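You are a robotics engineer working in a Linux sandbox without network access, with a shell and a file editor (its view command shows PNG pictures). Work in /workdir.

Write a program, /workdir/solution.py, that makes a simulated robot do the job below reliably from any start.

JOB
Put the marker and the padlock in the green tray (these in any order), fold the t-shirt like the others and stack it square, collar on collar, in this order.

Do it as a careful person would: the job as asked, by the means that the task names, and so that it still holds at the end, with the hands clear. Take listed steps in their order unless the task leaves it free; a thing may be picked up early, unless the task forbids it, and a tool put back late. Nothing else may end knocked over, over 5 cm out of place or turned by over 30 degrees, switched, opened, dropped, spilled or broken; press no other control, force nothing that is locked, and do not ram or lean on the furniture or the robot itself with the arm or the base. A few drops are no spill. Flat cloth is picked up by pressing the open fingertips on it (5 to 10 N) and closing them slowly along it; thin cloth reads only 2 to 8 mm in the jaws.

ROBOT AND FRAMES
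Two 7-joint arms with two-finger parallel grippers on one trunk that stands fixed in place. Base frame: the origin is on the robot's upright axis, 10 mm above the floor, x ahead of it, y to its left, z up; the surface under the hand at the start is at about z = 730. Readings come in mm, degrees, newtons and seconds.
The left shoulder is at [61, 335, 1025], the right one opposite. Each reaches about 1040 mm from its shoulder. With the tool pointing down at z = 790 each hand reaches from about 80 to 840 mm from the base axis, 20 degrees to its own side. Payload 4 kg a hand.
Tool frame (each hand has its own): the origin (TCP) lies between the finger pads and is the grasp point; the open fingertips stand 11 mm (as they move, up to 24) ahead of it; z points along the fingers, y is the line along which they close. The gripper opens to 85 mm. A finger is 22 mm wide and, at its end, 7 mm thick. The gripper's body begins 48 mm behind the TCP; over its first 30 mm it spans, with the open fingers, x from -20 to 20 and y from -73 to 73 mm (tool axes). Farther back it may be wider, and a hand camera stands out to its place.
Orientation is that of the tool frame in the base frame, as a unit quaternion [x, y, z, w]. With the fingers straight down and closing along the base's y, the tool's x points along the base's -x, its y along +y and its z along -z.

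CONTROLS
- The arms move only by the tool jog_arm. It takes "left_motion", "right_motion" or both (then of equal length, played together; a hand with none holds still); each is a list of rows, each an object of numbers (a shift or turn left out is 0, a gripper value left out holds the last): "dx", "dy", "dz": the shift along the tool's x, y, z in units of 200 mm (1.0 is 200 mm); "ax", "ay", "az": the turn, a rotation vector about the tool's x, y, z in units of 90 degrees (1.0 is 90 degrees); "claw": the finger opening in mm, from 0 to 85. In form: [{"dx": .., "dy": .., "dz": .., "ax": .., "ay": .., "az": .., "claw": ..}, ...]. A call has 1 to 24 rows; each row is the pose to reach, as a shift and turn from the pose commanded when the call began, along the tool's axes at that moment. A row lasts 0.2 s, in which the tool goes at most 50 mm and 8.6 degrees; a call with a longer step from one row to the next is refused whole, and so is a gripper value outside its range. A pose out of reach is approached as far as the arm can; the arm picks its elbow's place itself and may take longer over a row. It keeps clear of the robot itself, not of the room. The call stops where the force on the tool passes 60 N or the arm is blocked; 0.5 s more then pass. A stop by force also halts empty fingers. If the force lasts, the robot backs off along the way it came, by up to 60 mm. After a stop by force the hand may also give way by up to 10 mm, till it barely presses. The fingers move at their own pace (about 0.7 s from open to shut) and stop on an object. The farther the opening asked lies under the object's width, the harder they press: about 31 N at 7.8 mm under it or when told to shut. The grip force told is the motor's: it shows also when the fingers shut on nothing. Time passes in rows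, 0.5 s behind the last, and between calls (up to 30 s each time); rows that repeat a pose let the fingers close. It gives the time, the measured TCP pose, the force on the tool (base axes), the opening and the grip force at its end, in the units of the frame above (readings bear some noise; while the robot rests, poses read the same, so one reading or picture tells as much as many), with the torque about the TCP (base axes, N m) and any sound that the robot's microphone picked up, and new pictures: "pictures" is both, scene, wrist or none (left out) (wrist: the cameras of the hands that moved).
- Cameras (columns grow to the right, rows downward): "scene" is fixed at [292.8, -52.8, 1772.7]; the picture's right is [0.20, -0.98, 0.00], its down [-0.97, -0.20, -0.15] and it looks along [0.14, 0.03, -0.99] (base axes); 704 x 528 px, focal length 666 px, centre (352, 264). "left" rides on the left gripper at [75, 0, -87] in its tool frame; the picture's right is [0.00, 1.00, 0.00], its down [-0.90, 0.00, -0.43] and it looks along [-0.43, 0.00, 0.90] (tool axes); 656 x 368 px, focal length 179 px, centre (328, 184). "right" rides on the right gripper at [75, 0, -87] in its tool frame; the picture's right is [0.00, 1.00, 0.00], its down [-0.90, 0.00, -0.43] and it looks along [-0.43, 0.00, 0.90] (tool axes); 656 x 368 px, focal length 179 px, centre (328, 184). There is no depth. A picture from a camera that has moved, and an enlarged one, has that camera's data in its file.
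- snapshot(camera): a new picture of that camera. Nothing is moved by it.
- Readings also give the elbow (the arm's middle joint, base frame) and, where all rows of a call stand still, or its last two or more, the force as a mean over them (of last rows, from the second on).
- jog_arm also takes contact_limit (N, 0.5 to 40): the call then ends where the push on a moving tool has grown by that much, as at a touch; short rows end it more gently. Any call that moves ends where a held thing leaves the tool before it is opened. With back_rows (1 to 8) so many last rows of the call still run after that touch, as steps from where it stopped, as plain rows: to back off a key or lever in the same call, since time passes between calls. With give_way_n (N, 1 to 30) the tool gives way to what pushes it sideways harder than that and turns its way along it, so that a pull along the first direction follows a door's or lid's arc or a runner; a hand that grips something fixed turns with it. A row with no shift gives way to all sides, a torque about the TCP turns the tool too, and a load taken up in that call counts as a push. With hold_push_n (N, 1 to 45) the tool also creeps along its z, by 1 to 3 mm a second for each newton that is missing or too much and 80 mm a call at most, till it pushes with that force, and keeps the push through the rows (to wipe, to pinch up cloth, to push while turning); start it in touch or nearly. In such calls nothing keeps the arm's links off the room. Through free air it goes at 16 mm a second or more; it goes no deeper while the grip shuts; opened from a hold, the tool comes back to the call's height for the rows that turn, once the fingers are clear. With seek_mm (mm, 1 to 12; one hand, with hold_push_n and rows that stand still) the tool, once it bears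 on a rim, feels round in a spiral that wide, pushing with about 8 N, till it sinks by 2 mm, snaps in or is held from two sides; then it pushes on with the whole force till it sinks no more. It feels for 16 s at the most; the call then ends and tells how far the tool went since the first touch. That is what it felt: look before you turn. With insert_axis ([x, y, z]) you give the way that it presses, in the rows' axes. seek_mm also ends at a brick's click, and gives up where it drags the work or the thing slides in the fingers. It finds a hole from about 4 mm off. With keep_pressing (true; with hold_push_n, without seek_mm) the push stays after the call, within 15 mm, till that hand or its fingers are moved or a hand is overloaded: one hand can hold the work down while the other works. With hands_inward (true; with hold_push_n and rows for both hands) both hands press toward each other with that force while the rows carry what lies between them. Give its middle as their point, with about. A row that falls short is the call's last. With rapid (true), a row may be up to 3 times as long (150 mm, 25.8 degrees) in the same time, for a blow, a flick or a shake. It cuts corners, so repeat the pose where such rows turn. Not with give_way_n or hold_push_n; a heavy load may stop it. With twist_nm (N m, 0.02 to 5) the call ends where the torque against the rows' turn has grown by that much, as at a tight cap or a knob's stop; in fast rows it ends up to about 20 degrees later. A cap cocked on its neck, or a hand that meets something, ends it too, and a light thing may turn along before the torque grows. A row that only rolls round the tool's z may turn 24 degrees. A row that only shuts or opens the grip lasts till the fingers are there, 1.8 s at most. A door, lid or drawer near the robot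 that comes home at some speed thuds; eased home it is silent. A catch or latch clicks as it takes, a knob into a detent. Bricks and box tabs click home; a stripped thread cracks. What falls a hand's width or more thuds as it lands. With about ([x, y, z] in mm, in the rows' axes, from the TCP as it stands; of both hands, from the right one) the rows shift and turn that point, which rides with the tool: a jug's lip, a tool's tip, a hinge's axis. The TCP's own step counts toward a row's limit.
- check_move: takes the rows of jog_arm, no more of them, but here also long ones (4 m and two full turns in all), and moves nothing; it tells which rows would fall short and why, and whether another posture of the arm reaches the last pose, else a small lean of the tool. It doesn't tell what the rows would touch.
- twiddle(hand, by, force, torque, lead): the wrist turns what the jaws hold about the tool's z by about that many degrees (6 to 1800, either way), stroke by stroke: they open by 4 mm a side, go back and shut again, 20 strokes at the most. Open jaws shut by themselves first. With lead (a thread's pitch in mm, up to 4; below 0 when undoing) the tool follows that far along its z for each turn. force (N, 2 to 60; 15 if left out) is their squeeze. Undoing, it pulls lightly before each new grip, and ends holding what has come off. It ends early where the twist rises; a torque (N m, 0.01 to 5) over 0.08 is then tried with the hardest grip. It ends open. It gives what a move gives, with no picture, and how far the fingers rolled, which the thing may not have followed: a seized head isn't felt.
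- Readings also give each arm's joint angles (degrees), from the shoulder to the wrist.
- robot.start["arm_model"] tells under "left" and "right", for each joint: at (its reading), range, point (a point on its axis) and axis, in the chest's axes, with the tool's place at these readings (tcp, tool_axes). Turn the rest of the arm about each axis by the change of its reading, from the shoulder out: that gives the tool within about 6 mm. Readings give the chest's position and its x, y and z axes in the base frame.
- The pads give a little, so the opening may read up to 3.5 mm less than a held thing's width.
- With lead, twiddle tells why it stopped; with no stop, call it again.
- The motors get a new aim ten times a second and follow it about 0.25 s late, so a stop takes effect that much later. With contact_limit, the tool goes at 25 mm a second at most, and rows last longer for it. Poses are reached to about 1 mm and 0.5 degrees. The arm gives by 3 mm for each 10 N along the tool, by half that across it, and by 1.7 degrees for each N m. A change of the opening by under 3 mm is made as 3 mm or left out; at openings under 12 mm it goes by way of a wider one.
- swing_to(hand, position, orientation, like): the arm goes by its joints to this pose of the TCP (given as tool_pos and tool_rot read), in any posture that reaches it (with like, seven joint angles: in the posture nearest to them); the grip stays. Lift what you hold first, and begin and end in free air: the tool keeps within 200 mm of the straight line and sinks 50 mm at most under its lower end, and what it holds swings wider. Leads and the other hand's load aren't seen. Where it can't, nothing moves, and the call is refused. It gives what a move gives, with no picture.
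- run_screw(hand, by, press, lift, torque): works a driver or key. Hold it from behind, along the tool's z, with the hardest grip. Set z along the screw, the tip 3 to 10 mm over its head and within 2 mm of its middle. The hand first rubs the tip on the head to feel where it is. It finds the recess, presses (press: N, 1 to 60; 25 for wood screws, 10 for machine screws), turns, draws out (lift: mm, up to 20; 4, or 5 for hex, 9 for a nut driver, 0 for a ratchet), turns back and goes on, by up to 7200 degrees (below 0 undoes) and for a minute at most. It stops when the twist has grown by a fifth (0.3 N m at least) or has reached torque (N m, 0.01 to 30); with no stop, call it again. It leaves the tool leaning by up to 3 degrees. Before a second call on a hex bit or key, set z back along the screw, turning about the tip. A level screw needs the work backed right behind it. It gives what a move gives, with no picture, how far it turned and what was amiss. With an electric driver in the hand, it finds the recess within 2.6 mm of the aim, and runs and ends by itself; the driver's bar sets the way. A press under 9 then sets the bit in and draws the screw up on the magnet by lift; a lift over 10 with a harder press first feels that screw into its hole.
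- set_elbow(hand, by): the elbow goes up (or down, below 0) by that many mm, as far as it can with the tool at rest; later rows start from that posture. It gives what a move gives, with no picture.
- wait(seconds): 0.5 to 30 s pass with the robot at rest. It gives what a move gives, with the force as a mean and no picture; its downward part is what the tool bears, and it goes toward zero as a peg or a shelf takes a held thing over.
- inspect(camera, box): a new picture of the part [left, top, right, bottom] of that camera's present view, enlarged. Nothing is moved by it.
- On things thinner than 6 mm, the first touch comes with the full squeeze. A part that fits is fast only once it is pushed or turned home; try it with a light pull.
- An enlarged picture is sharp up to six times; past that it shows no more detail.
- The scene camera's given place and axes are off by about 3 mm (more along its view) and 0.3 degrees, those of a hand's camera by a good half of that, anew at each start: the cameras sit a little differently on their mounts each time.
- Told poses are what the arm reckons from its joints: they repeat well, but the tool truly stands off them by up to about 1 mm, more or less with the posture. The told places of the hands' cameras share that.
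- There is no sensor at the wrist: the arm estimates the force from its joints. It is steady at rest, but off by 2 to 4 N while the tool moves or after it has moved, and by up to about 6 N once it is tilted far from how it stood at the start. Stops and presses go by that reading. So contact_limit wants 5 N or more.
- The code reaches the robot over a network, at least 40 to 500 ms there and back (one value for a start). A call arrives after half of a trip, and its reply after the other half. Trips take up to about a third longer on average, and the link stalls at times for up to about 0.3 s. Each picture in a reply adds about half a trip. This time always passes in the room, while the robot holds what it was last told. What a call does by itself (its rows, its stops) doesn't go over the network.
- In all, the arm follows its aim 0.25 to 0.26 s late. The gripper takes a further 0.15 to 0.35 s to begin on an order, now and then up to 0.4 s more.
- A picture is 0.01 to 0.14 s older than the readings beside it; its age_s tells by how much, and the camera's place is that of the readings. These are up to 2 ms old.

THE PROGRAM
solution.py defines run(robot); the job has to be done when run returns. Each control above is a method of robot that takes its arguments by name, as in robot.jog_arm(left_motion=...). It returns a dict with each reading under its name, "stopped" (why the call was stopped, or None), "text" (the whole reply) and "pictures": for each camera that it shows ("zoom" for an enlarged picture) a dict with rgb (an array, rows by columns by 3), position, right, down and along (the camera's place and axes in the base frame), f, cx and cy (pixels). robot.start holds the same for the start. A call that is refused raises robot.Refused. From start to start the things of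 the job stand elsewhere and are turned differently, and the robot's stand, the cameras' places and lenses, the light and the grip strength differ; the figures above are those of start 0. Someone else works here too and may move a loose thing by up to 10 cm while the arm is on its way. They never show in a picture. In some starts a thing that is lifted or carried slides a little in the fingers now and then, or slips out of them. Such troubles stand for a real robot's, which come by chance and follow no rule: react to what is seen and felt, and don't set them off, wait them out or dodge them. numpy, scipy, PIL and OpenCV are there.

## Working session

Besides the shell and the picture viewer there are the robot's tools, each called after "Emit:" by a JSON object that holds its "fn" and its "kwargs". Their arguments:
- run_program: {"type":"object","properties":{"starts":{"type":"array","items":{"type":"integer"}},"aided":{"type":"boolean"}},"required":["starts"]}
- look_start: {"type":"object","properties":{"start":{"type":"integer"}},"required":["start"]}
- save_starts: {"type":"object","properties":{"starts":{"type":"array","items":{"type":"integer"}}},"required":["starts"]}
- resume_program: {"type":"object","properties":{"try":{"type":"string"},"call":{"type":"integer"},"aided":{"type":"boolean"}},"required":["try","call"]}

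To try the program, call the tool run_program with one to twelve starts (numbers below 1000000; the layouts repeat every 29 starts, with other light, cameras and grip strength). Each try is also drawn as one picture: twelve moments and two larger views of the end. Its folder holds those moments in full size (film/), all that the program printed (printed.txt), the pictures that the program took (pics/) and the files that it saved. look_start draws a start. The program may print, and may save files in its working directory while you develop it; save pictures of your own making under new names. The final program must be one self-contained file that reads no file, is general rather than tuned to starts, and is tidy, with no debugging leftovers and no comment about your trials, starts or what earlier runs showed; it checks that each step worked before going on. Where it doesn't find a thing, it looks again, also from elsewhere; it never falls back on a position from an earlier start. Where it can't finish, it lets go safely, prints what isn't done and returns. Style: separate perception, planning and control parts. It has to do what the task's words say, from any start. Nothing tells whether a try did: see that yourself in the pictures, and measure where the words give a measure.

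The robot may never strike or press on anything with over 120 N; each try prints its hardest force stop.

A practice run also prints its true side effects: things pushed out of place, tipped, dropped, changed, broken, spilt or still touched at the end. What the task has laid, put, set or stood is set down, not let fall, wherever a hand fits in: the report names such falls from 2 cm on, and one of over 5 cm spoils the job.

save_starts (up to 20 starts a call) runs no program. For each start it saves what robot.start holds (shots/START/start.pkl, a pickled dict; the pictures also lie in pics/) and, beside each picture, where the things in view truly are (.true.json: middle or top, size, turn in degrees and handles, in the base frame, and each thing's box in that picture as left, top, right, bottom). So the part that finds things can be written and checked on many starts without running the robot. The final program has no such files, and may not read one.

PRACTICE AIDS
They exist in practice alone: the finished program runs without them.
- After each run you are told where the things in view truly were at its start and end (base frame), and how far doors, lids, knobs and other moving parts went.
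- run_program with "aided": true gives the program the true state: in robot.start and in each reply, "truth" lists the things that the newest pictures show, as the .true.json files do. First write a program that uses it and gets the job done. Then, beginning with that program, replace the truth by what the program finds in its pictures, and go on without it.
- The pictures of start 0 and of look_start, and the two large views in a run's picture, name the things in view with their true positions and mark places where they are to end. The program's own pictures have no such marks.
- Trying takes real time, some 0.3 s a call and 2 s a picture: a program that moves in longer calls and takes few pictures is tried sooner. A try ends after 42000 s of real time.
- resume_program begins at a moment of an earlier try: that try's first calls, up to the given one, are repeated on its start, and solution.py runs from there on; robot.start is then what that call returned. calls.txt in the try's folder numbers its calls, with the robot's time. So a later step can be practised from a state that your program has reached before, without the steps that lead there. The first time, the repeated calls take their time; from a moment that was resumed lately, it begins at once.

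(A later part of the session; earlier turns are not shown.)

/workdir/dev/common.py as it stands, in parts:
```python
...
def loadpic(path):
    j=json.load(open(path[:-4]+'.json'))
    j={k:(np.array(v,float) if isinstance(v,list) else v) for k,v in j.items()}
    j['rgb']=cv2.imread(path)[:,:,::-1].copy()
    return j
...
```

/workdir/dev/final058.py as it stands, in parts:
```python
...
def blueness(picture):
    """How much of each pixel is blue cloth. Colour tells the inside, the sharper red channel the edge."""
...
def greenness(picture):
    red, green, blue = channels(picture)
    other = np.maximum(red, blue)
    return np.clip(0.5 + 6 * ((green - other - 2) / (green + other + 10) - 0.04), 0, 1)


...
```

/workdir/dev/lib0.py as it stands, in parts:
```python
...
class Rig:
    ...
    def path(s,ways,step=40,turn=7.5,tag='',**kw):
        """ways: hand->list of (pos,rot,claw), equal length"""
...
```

Emit:
{"fn": "run_program", "kwargs": {"starts": [524,525,526,527,528,529,530,531,532,533,534,535]}}

```text
start 524: the program ran to its end; ended at 232 s after 104 calls; force stops 0; side effects: none; picture: runs/058_start524/film.png
truly, at the start (base frame, mm): marker middle [310.0, 31.0, 751.0], turned 15.0 degrees; finds top [488.0, 136.0, 746.0], turned -84.0 degrees; padlock middle [349.0, 279.0, 750.0], turned 116.0 degrees; blue t-shirt middle [662.0, -239.0, 744.0], its own corners (two of the hem, then the upper outer ends) [[322.0, -524.0, 744.0], [271.0, -29.0, 744.0], [806.0, 140.0, 743.0], [880.0, -580.0, 743.0]], the middle of its top edge [974.0, -207.0, 744.0], 100% lying open; green tray middle [488.0, 136.0, 757.0], turned -84.0 degrees
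truly, at the end (base frame, mm): marker middle [519.0, 126.0, 755.0], turned -89.0 degrees; finds top [488.0, 136.0, 746.0], turned -84.0 degrees; padlock middle [469.0, 171.0, 754.0], turned 5.0 degrees; blue t-shirt middle [507.0, -679.0, 795.0], its own corners (two of the hem, then the upper outer ends) [[666.0, -604.0, 783.0], [671.0, -702.0, 786.0], [579.0, -631.0, 808.0], [560.0, -665.0, 798.0]], the middle of its top edge [681.0, -658.0, 783.0], 26% lying open; green tray middle [488.0, 136.0, 757.0], turned -84.0 degrees
Trying again: the fingers did not come down beside the padlock.

start 525: the program ran to its end; ended at 239 s after 97 calls; force stops 0; side effects: none; picture: runs/058_start525/film.png
truly, at the start (base frame, mm): marker middle [382.0, 4.0, 747.0], turned 7.0 degrees; finds top [581.0, 47.0, 741.0], turned -97.0 degrees; padlock middle [512.0, 231.0, 745.0], turned 52.0 degrees; blue t-shirt middle [668.0, -356.0, 740.0], its own corners (two of the hem, then the upper outer ends) [[273.0, -559.0, 739.0], [333.0, -65.0, 739.0], [892.0, -18.0, 739.0], [805.0, -737.0, 739.0]], the middle of its top edge [979.0, -394.0, 739.0], 100% lying open; green tray middle [581.0, 47.0, 752.0], turned -97.0 degrees
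truly, at the end (base frame, mm): marker middle [557.0, 43.0, 751.0], turned -97.0 degrees; finds top [581.0, 47.0, 741.0], turned -97.0 degrees; padlock middle [602.0, 86.0, 749.0], turned -7.0 degrees; blue t-shirt middle [414.0, -754.0, 792.0], its own corners (two of the hem, then the upper outer ends) [[554.0, -727.0, 795.0], [559.0, -807.0, 787.0], [495.0, -711.0, 801.0], [493.0, -767.0, 783.0]], the middle of its top edge [593.0, -763.0, 778.0], 26% lying open; green tray middle [581.0, 47.0, 752.0], turned -97.0 degrees

start 526: the program ran to its end; ended at 219 s after 97 calls; force stops 0; side effects: none; picture: runs/058_start526/film.png
truly, at the start (base frame, mm): marker middle [391.0, 90.0, 758.0], turned 2.0 degrees; finds top [548.0, 136.0, 752.0], turned -92.0 degrees; padlock middle [430.0, 198.0, 756.0], turned 48.0 degrees; blue t-shirt middle [667.0, -259.0, 751.0], its own corners (two of the hem, then the upper outer ends) [[290.0, -493.0, 750.0], [310.0, 4.0, 750.0], [864.0, 95.0, 750.0], [834.0, -629.0, 750.0]], the middle of its top edge [980.0, -273.0, 750.0], 100% lying open; green tray middle [548.0, 136.0, 763.0], turned -92.0 degrees
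truly, at the end (base frame, mm): marker middle [524.0, 129.0, 762.0], turned -92.0 degrees; finds top [548.0, 136.0, 752.0], turned -92.0 degrees; padlock middle [566.0, 178.0, 760.0], turned -2.0 degrees; blue t-shirt middle [444.0, -694.0, 802.0], its own corners (two of the hem, then the upper outer ends) [[599.0, -669.0, 789.0], [602.0, -781.0, 792.0], [516.0, -643.0, 818.0], [526.0, -720.0, 794.0]], the middle of its top edge [621.0, -696.0, 789.0], 26% lying open; green tray middle [548.0, 136.0, 763.0], turned -92.0 degrees; folded blue t-shirt middle [453.0, -688.0, 778.0], turned -90.0 degrees

start 527: the program ran to its end; ended at 221 s after 97 calls; force stops 0; side effects: none; picture: runs/058_start527/film.png
truly, at the start (base frame, mm): marker middle [364.0, 292.0, 747.0], turned -151.0 degrees; finds top [514.0, 214.0, 741.0], turned -90.0 degrees; padlock middle [398.0, 140.0, 745.0], turned -86.0 degrees; blue t-shirt middle [651.0, -175.0, 739.0], its own corners (two of the hem, then the upper outer ends) [[285.0, -426.0, 739.0], [282.0, 71.0, 739.0], [831.0, 188.0, 739.0], [836.0, -536.0, 738.0]], the middle of its top edge [964.0, -173.0, 739.0], 100% lying open; green tray middle [514.0, 214.0, 752.0], turned -90.0 degrees
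truly, at the end (base frame, mm): marker middle [490.0, 230.0, 751.0], turned 90.0 degrees; finds top [514.0, 214.0, 741.0], turned -90.0 degrees; padlock middle [529.0, 178.0, 749.0], turned -180.0 degrees; blue t-shirt middle [451.0, -613.0, 790.0], its own corners (two of the hem, then the upper outer ends) [[586.0, -576.0, 782.0], [598.0, -627.0, 785.0], [519.0, -557.0, 802.0], [532.0, -629.0, 785.0]], the middle of its top edge [625.0, -588.0, 778.0], 26% lying open; green tray middle [514.0, 214.0, 752.0], turned -90.0 degrees; folded blue t-shirt middle [461.0, -613.0, 766.0], turned -84.0 degrees; folded blue t-shirt middle [476.0, -604.0, 746.0], turned -85.0 degrees

start 528: the program ran to its end; ended at 250 s after 98 calls; force stops 0; side effects: none; picture: runs/058_start528/film.png
truly, at the start (base frame, mm): marker middle [335.0, 127.0, 752.0], turned -10.0 degrees; finds top [522.0, 230.0, 747.0], turned -85.0 degrees; padlock middle [356.0, 250.0, 751.0], turned 133.0 degrees; blue t-shirt middle [688.0, -148.0, 745.0], its own corners (two of the hem, then the upper outer ends) [[341.0, -426.0, 745.0], [302.0, 70.0, 745.0], [841.0, 227.0, 744.0], [898.0, -495.0, 744.0]], the middle of its top edge [1000.0, -124.0, 745.0], 100% lying open; green tray middle [522.0, 230.0, 758.0], turned -85.0 degrees
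truly, at the end (base frame, mm): marker middle [498.0, 219.0, 756.0], turned -85.0 degrees; finds top [522.0, 230.0, 747.0], turned -85.0 degrees; padlock middle [532.0, 272.0, 755.0], turned 4.0 degrees; blue t-shirt middle [513.0, -599.0, 797.0], its own corners (two of the hem, then the upper outer ends) [[629.0, -563.0, 788.0], [648.0, -590.0, 797.0], [567.0, -535.0, 813.0], [597.0, -618.0, 791.0]], the middle of its top edge [687.0, -576.0, 784.0], 26% lying open; green tray middle [522.0, 230.0, 758.0], turned -85.0 degrees; folded blue t-shirt middle [522.0, -596.0, 772.0], turned -82.0 degrees; folded blue t-shirt middle [536.0, -592.0, 752.0], turned -84.0 degrees

start 529: the program ran to its end; ended at 217 s after 97 calls; force stops 0; side effects: none; picture: runs/058_start529/film.png
truly, at the start (base frame, mm): marker middle [364.0, 250.0, 757.0], turned 7.0 degrees; finds top [531.0, 302.0, 751.0], turned -86.0 degrees; padlock middle [400.0, 337.0, 755.0], turned 138.0 degrees; blue t-shirt middle [691.0, -78.0, 749.0], its own corners (two of the hem, then the upper outer ends) [[341.0, -350.0, 749.0], [308.0, 146.0, 749.0], [849.0, 295.0, 749.0], [897.0, -427.0, 748.0]], the middle of its top edge [1004.0, -57.0, 749.0], 100% lying open; green tray middle [531.0, 302.0, 762.0], turned -86.0 degrees
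truly, at the end (base frame, mm): marker middle [505.0, 294.0, 761.0], turned -86.0 degrees; finds top [531.0, 302.0, 751.0], turned -86.0 degrees; padlock middle [541.0, 348.0, 759.0], turned -176.0 degrees; blue t-shirt middle [507.0, -525.0, 800.0], its own corners (two of the hem, then the upper outer ends) [[634.0, -491.0, 792.0], [650.0, -582.0, 803.0], [591.0, -492.0, 815.0], [575.0, -515.0, 806.0]], the middle of its top edge [679.0, -535.0, 788.0], 27% lying open; folded blue t-shirt middle [516.0, -515.0, 776.0], turned -86.0 degrees; folded blue t-shirt middle [533.0, -515.0, 756.0], turned -87.0 degrees; green tray middle [531.0, 302.0, 762.0], turned -86.0 degrees

start 530: the program ran to its end; ended at 224 s after 97 calls; force stops 0; side effects: none; picture: runs/058_start530/film.png
truly, at the start (base frame, mm): marker middle [450.0, 163.0, 755.0], turned -1.0 degrees; finds top [611.0, 155.0, 750.0], turned -97.0 degrees; padlock middle [503.0, 260.0, 754.0], turned -59.0 degrees; blue t-shirt middle [698.0, -249.0, 748.0], its own corners (two of the hem, then the upper outer ends) [[304.0, -451.0, 747.0], [363.0, 43.0, 747.0], [923.0, 89.0, 747.0], [836.0, -630.0, 747.0]], the middle of its top edge [1009.0, -286.0, 747.0], 100% lying open; green tray middle [611.0, 155.0, 761.0], turned -97.0 degrees
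truly, at the end (base frame, mm): marker middle [585.0, 148.0, 759.0], turned -97.0 degrees; finds top [611.0, 155.0, 750.0], turned -97.0 degrees; padlock middle [629.0, 195.0, 758.0], turned 174.0 degrees; blue t-shirt middle [434.0, -649.0, 799.0], its own corners (two of the hem, then the upper outer ends) [[568.0, -635.0, 791.0], [575.0, -685.0, 794.0], [507.0, -596.0, 805.0], [508.0, -691.0, 795.0]], the middle of its top edge [608.0, -657.0, 787.0], 26% lying open; folded blue t-shirt middle [447.0, -651.0, 775.0], turned -94.0 degrees; green tray middle [611.0, 155.0, 761.0], turned -97.0 degrees; folded blue t-shirt middle [462.0, -649.0, 755.0], turned -95.0 degrees

start 531: the program ran to its end; ended at 242 s after 97 calls; force stops 0; side effects: none; picture: runs/058_start531/film.png
truly, at the start (base frame, mm): marker middle [336.0, 145.0, 753.0], turned -19.0 degrees; finds top [475.0, 200.0, 747.0], turned -91.0 degrees; padlock middle [356.0, 383.0, 751.0], turned 61.0 degrees; blue t-shirt middle [602.0, -193.0, 745.0], its own corners (two of the hem, then the upper outer ends) [[229.0, -434.0, 745.0], [240.0, 64.0, 745.0], [792.0, 165.0, 745.0], [776.0, -559.0, 745.0]], the middle of its top edge [915.0, -200.0, 745.0], 100% lying open; green tray middle [475.0, 200.0, 758.0], turned -91.0 degrees
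truly, at the end (base frame, mm): marker middle [454.0, 190.0, 757.0], turned -91.0 degrees; finds top [476.0, 200.0, 747.0], turned -91.0 degrees; padlock middle [494.0, 240.0, 755.0], turned -2.0 degrees; blue t-shirt middle [395.0, -644.0, 797.0], its own corners (two of the hem, then the upper outer ends) [[557.0, -575.0, 784.0], [559.0, -689.0, 787.0], [461.0, -582.0, 813.0], [465.0, -643.0, 788.0]], the middle of its top edge [569.0, -640.0, 784.0], 26% lying open; green tray middle [476.0, 200.0, 758.0], turned -91.0 degrees; folded blue t-shirt middle [400.0, -640.0, 773.0], turned -86.0 degrees; folded blue t-shirt middle [415.0, -636.0, 752.0], turned -88.0 degrees

start 532: the program ran to its end; ended at 251 s after 98 calls; force stops 0; side effects: none; picture: runs/058_start532/film.png
truly, at the start (base frame, mm): marker middle [359.0, 257.0, 742.0], turned 29.0 degrees; finds top [536.0, 299.0, 736.0], turned -89.0 degrees; padlock middle [346.0, 422.0, 740.0], turned -177.0 degrees; blue t-shirt middle [680.0, -88.0, 735.0], its own corners (two of the hem, then the upper outer ends) [[319.0, -345.0, 734.0], [308.0, 152.0, 734.0], [854.0, 278.0, 734.0], [871.0, -446.0, 734.0]], the middle of its top edge [993.0, -81.0, 734.0], 100% lying open; green tray middle [536.0, 299.0, 747.0], turned -89.0 degrees
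truly, at the end (base frame, mm): marker middle [510.0, 289.0, 746.0], turned -89.0 degrees; finds top [536.0, 299.0, 736.0], turned -89.0 degrees; padlock middle [548.0, 341.0, 744.0], turned -180.0 degrees; blue t-shirt middle [483.0, -537.0, 786.0], its own corners (two of the hem, then the upper outer ends) [[619.0, -497.0, 774.0], [641.0, -561.0, 778.0], [559.0, -513.0, 791.0], [566.0, -537.0, 784.0]], the middle of its top edge [659.0, -524.0, 773.0], 27% lying open; folded blue t-shirt middle [489.0, -532.0, 762.0], turned -85.0 degrees; folded blue t-shirt middle [504.0, -529.0, 742.0], turned -87.0 degrees; green tray middle [536.0, 299.0, 747.0], turned -89.0 degrees

start 533: the program ran to its end; ended at 261 s after 97 calls; force stops 0; side effects: none; picture: runs/058_start533/film.png
truly, at the start (base frame, mm): marker middle [388.0, 97.0, 754.0], turned 15.0 degrees; finds top [527.0, 163.0, 749.0], turned -90.0 degrees; padlock middle [376.0, 218.0, 753.0], turned -2.0 degrees; blue t-shirt middle [661.0, -228.0, 747.0], its own corners (two of the hem, then the upper outer ends) [[293.0, -475.0, 747.0], [295.0, 22.0, 747.0], [845.0, 134.0, 746.0], [842.0, -590.0, 746.0]], the middle of its top edge [974.0, -229.0, 746.0], 100% lying open; green tray middle [527.0, 163.0, 760.0], turned -90.0 degrees
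truly, at the end (base frame, mm): marker middle [505.0, 153.0, 758.0], turned -90.0 degrees; finds top [527.0, 163.0, 749.0], turned -90.0 degrees; padlock middle [544.0, 202.0, 757.0], turned 0.0 degrees; blue t-shirt middle [456.0, -678.0, 799.0], its own corners (two of the hem, then the upper outer ends) [[587.0, -643.0, 791.0], [605.0, -714.0, 791.0], [525.0, -626.0, 807.0], [532.0, -721.0, 794.0]], the middle of its top edge [628.0, -662.0, 786.0], 26% lying open; green tray middle [527.0, 163.0, 760.0], turned -90.0 degrees; folded blue t-shirt middle [464.0, -673.0, 774.0], turned -87.0 degrees

start 534: the program ran to its end; ended at 215 s after 97 calls; force stops 0; side effects: none; picture: runs/058_start534/film.png
truly, at the start (base frame, mm): marker middle [387.0, 86.0, 757.0], turned -10.0 degrees; finds top [530.0, 196.0, 752.0], turned -86.0 degrees; padlock middle [394.0, 204.0, 756.0], turned 47.0 degrees; blue t-shirt middle [692.0, -183.0, 750.0], its own corners (two of the hem, then the upper outer ends) [[342.0, -457.0, 749.0], [308.0, 40.0, 749.0], [849.0, 190.0, 749.0], [898.0, -532.0, 749.0]], the middle of its top edge [1004.0, -162.0, 749.0], 100% lying open; green tray middle [530.0, 196.0, 763.0], turned -86.0 degrees
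truly, at the end (base frame, mm): marker middle [503.0, 185.0, 762.0], turned -86.0 degrees; finds top [529.0, 196.0, 752.0], turned -86.0 degrees; padlock middle [539.0, 238.0, 760.0], turned 4.0 degrees; blue t-shirt middle [517.0, -640.0, 802.0], its own corners (two of the hem, then the upper outer ends) [[648.0, -593.0, 788.0], [672.0, -653.0, 792.0], [569.0, -565.0, 813.0], [600.0, -666.0, 796.0]], the middle of its top edge [692.0, -610.0, 789.0], 26% lying open; green tray middle [529.0, 196.0, 763.0], turned -86.0 degrees; folded blue t-shirt middle [528.0, -639.0, 777.0], turned -83.0 degrees; folded blue t-shirt middle [542.0, -633.0, 757.0], turned -84.0 degrees

start 535: the program ran to its end; ended at 234 s after 97 calls; force stops 0; side effects: wj pile was pushed out of place; picture: runs/058_start535/film.png
truly, at the start (base frame, mm): marker middle [386.0, 181.0, 747.0], turned -18.0 degrees; finds top [532.0, 221.0, 742.0], turned -94.0 degrees; padlock middle [321.0, 267.0, 746.0], turned -151.0 degrees; blue t-shirt middle [637.0, -178.0, 740.0], its own corners (two of the hem, then the upper outer ends) [[252.0, -398.0, 739.0], [290.0, 98.0, 739.0], [847.0, 170.0, 739.0], [792.0, -552.0, 739.0]], the middle of its top edge [950.0, -201.0, 739.0], 100% lying open; green tray middle [532.0, 221.0, 753.0], turned -94.0 degrees
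truly, at the end (base frame, mm): marker middle [508.0, 214.0, 751.0], turned -94.0 degrees; finds top [532.0, 221.0, 742.0], turned -94.0 degrees; padlock middle [550.0, 266.0, 750.0], turned 176.0 degrees; blue t-shirt middle [404.0, -665.0, 788.0], its own corners (two of the hem, then the upper outer ends) [[540.0, -635.0, 780.0], [547.0, -759.0, 782.0], [503.0, -752.0, 786.0], [545.0, -489.0, 739.0]], the middle of its top edge [553.0, -669.0, 785.0], 31% lying open; green tray middle [532.0, 221.0, 753.0], turned -94.0 degrees; folded blue t-shirt middle [394.0, -674.0, 767.0], turned -94.0 degrees
Not done: folding and stacking the t-shirt (the stack is 144 mm larger than the pile was).
Not done: leaving the pile square in its place, with the hands clear (the stack is 93 mm larger than the pile was).
```

```bash
cd /workdir; M=b python dev/fin2.py 058; python dev/shape.py 058 | head -14 | cut -c1-4,27-
```

```text
058_start524 pile 354x273 stack 360x271 end 360x270 | over L 2 R 2 far 5 near 3 | moved [13.  9.] turned 3 1
058_start525 pile 352x272 stack 363x268 end 362x268 | over L 3 R 1 far 9 near 11 | moved [12.  3.] turned 4 0
058_start526 pile 352x272 stack 363x271 end 363x273 | over L 2 R 14 far 12 near 13 | moved [14. -1.] turned 1 0
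058_start527 pile 353x274 stack 363x268 end 363x268 | over L 1 R 1 far 11 near 8 | moved [ 8. -1.] turned 3 0
058_start528 pile 351x273 stack 365x267 end 365x268 | over L 2 R 1 far 14 near 5 | moved [11.  0.] turned 3 0
058_start529 pile 354x273 stack 359x280 end 358x280 | over L 2 R 20 far 9 near 6 | moved [ 2. -3.] turned -0 0
058_start530 pile 353x273 stack 362x267 end 360x267 | over L 2 R 2 far 5 near 18 | moved [6. 2.] turned 3 0
058_start531 pile 353x273 stack 365x267 end 358x271 | over L 2 R 8 far 9 near 11 | moved [13. -7.] turned 1 0
058_start532 pile 352x272 stack 363x271 end 363x272 | over L 2 R 9 far 12 near 1 | moved [ 8. -8.] turned 2 0
058_start533 pile 353x273 stack 361x267 end 361x266 | over L 1 R 2 far 7 near 8 | moved [11.  1.] turned 2 0
058_start534 pile 353x274 stack 366x268 end 365x269 | over L 2 R 0 far 12 near 4 | moved [12. -9.] turned 3 0
058_start535 pile 313x263 stack 337x331 end 379x334 | over L 53 R 101 far -4 near 124 | moved [  3. -46.] turned 4 2
 524948  123 -131  129 -130  128 -134  144 -142   80  -74   79  -76  138 -139
 525991  128 -130  128 -128  126 -129  138 -138   81  -72   85  -69  139 -137
 526934  128 -132  128 -130  127 -128  132 -139   79  -74   72  -83  138 -150
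 527918  127 -130  129 -128  130 -128  132 -132   77  -76   85  -68  138 -138
 528953  124 -132  128 -129  130 -128  133 -136   77  -75   77  -73  138 -137
 529965  128 -134  131 -131  131 -130  133 -132   61  -92   45 -109  138 -157
 530967  128 -131  130 -129  126 -128  129 -134   78  -76   83  -71  139 -139
 531913  126 -136  130 -130  130 -130  134 -141   69  -83   70  -83  138 -144
 532955  128 -126  128 -127  130 -129  129 -131   81  -71   75  -80  138 -145
 533919  121 -131  125 -127  127 -125  130 -136   72  -78   81  -71  137 -139
 534967  128 -130  126 -128  130 -127  129 -132   77  -77   86  -69  139 -137
 535986  159 -153  150 -161  151 -145  153 -156   74  -64   68  -67  184 -232
 530951  129 -133  130 -132  130 -130  135 -137   76  -76   76  -77  142 -149
 3.54.8  9.3  6.4  6.3  9.0  6.4  4.8  7.0  6.7  5.5  6.5 11.0 11.2 12.7 25.7
```

View /workdir/out/o.png

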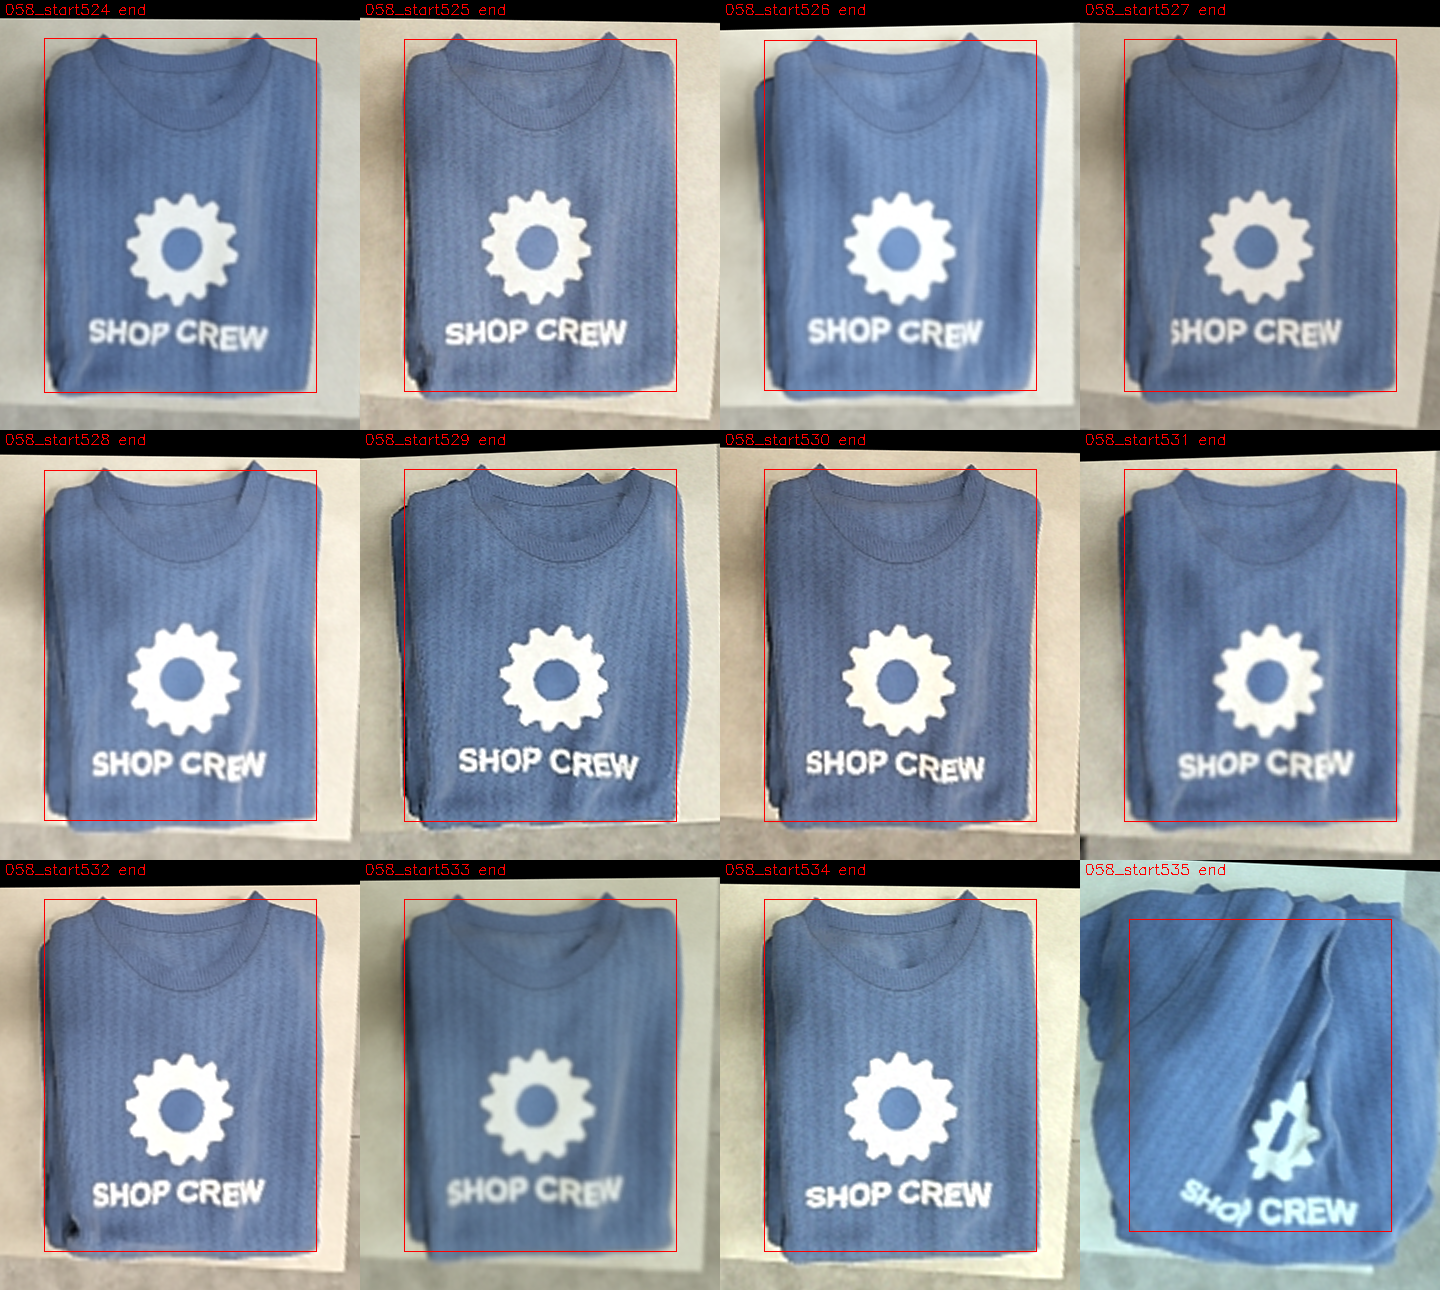

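```bash
cd /workdir; cat > dev/t9.py <<'E'
import sys,glob;sys.path[:0]=['dev','.']
from common import *
import solution as S
run='runs/058_start535'
LL=sorted(glob.glob(run+'/pics/*_left.png'));R=sorted(glob.glob(run+'/pics/*_right.png'))
T=[]
for f in [LL[1],R[1],R[2],R[4]]:
    p=loadpic(f);b=(S.blueness(p)*255).clip(0,255).astype('u1');g=(S.greenness(p)*255).astype('u1')
    T.append(cv2.resize(np.vstack([p['rgb'],np.dstack([b*0,g,b])]),None,fx=.6,fy=.6))
cv2.imwrite('out/o.png',np.hstack(T)[...,::-1])
E
python dev/t9.py
cat > dev/cast.py <<'E'
import sys,glob;sys.path[:0]=['dev','.']
from common import *
import final058 as S
rows=[]
for run in sorted(sum([glob.glob(f'runs/{a}*') for a in '038 039 040 048 049 050 055 057 058'.split()],[])):
    LL=sorted(glob.glob(run+'/pics/*_left.png'));R=sorted(glob.glob(run+'/pics/*_right.png'))
    for c,f in enumerate((LL[2],R[1])):
        im=cv2.GaussianBlur(cv2.imread(f)[:190,:,::-1].astype('f4'),(0,0),.6).reshape(-1,3)
        t=(im[:,2]-im[:,0]-4)/(im[:,2]+im[:,0]+1e-3)
        p=dict(loadpic(f),opening=85)
        cloth=im[(t>.2)&(im[:,2]>70)];
        mid=cv2.imread(f)[:190,180:480,::-1].reshape(-1,3).astype('f4')
        tab=mid[mid[:,0]>=np.percentile(mid[:,0],88)]
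        a,b=np.median(tab,0),np.median(cloth,0)
        rows.append([int(run.split('start')[1]),c,*a,*b,(a[2]-a[0]-4)/(a[2]+a[0])*100,(b[2]-b[0]-4)/(b[2]+b[0])*100,(a[1]-max(a[0],a[2])-2)/(a[1]+max(a[0],a[2])+10)*100])
A=np.array(rows);np.set_printoptions(precision=1,suppress=True,linewidth=150);np.save('out/cast.npy',A)
o=np.argsort(A[:,8]);print(A[np.r_[o[:4],o[-9:]]]);print(A.mean(0),A.std(0),len(A),A[:,-1].max())
E
python dev/cast.py
```

```text
[[314.    0.  194.  173.  142.    nan   nan   nan -16.7   nan  -6.1]
 [408.    0.  184.  166.  136.    nan   nan   nan -16.2   nan  -5.6]
 [301.    0.  219.  195.  163.    nan   nan   nan -15.7   nan  -6.1]
 [466.    0.  196.  176.  149.    nan   nan   nan -14.8   nan  -5.8]
 [505.    1.  213.  215.  205.   91.2 116.9 160.1  -2.9  25.8   0. ]
 [305.    1.  199.  197.  192.   85.1 106.8 149.   -2.8  25.6  -1. ]
 [413.    1.  247.  247.  239.  112.5 140.9 183.7  -2.5  22.7  -0.4]
 [503.    1.  214.  214.  208.   99.9 124.1 161.   -2.4  21.9  -0.5]
 [516.    1.  238.  242.  234.  108.1 138.8 184.5  -1.7  24.8   0.4]
 [436.    0.  178.  186.  180.   74.   98.9 142.3  -0.6  29.7   1.1]
 [311.    0.  196.  210.  201.   87.4 118.9 167.8   0.3  29.9   1.7]
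 [326.    1.  237.  250.  253.  120.5 159.9 214.7   2.4  26.9  -1. ]
 [535.    1.  176.  204.  200.   81.  117.8 160.1   5.3  31.2   0.5]]
[419.    0.5 207.7 200.3 180.    nan   nan   nan  -8.4   nan  -2.3] [89.9  0.5 22.6 23.2 25.1  nan  nan  nan  3.5  nan  1.5] 196 1.6627079248428345
numpy/_core/fromnumeric.py:3860: RuntimeWarning: Mean of empty slice.
  return _methods._mean(a, axis=axis, dtype=dtype,
numpy/_core/_methods.py:136: RuntimeWarning: invalid value encountered in divide
  ret = um.true_divide(
```

View /workdir/out/o.png

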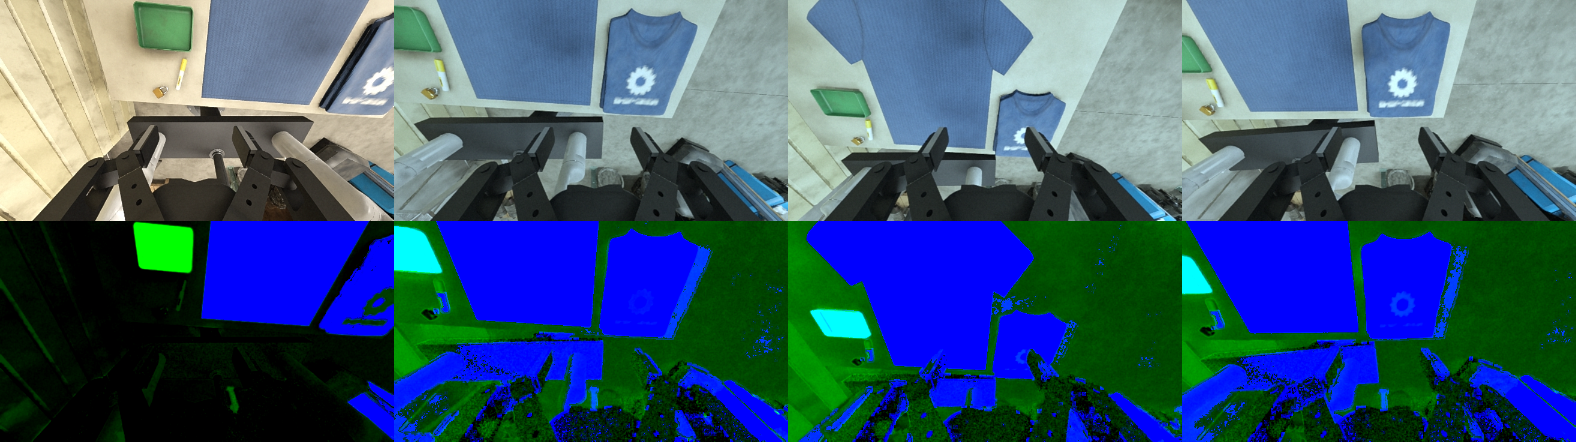

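```bash
cd /workdir; cat > dev/cast2.py <<'E'
import sys,glob;sys.path[:0]=['dev','.']
from common import *
from multiprocessing import Pool
def est(im):
    px=im[::4,::4].reshape(-1,3).astype('f4')+1
    ok=px[px.max(1)<252]
    lo=ok.min(1);b=ok[lo>=np.percentile(lo,80)]
    a=np.median(np.log(b/b[:,1:2]),0)
    g=im[320:365,280:380].reshape(-1,3).mean(0);g=np.log(g/g[1])
    return a[2]-a[0],-(a[0]+a[2])/2,g[2]-g[0],-(g[0]+g[2])/2
def one(run):
    out=[]
    for c in('left','right'):
        F=sorted(glob.glob(run+f'/pics/*_{c}.png'))
        E=np.array([est(cv2.imread(f)[...,::-1]) for f in F])
        im=cv2.imread(F[2])[:190,:,::-1].reshape(-1,3).astype('f4')+1;t=np.log(im[:,2]/im[:,0]);cl=np.median(im[(t>E[2,0]+.4)&(im[:,2]>70)],0);cl=np.log(cl/cl[1])
        out.append([*E.mean(0),*E.std(0),*np.abs(E-E.mean(0)).max(0),*E[0,:2],cl[2]-cl[0],-(cl[0]+cl[2])/2])
    return out
runs=sorted(sum([glob.glob(f'runs/{a}*') for a in '038 039 040 048 049 050 055 057 058'.split()],[]))
A=np.array(Pool(4).map(one,runs))
np.set_printoptions(precision=3,suppress=True,linewidth=170)
for c in (0,1):
    X=A[:,c];print(X.mean(0));print(X.std(0));print(X[-1])
    print('cloth residual sd: bright',np.std(X[:,14]-X[:,0]),'grip',np.std(X[:,14]-X[:,2]),'start',np.std(X[:,14]-X[:,12]),'start vs mean',np.std(X[:,0]-X[:,12]))
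E
python dev/cast2.py
```

```text
[-0.172  0.043 -0.196  0.047  0.012  0.005  0.06   0.018  0.022  0.009  0.147  0.046 -0.176  0.043  0.417 -0.035]
[0.06  0.011 0.092 0.016 0.001 0.001 0.017 0.007 0.003 0.001 0.037 0.018 0.061 0.011 0.069 0.012]
[-0.226  0.054 -0.284  0.061  0.013  0.005  0.052  0.012  0.028  0.009  0.117  0.025 -0.237  0.056  0.346 -0.022]
cloth residual sd: bright 0.02630394907740905 grip 0.03153117247808656 start 0.025923164200301857 start vs mean 0.006751076609318361
[-0.136  0.036 -0.129  0.028  0.011  0.004  0.026  0.004  0.021  0.008  0.07   0.009 -0.149  0.041  0.431 -0.028]
[0.059 0.013 0.086 0.019 0.003 0.001 0.006 0.001 0.006 0.002 0.028 0.003 0.059 0.013 0.065 0.016]
[0.101 0.087 0.146 0.093 0.011 0.005 0.025 0.005 0.018 0.01  0.062 0.01  0.094 0.092 0.669 0.03 ]
cloth residual sd: bright 0.027969346644851612 grip 0.030914072427043193 start 0.029147043079645323 start vs mean 0.007752027166827233
```

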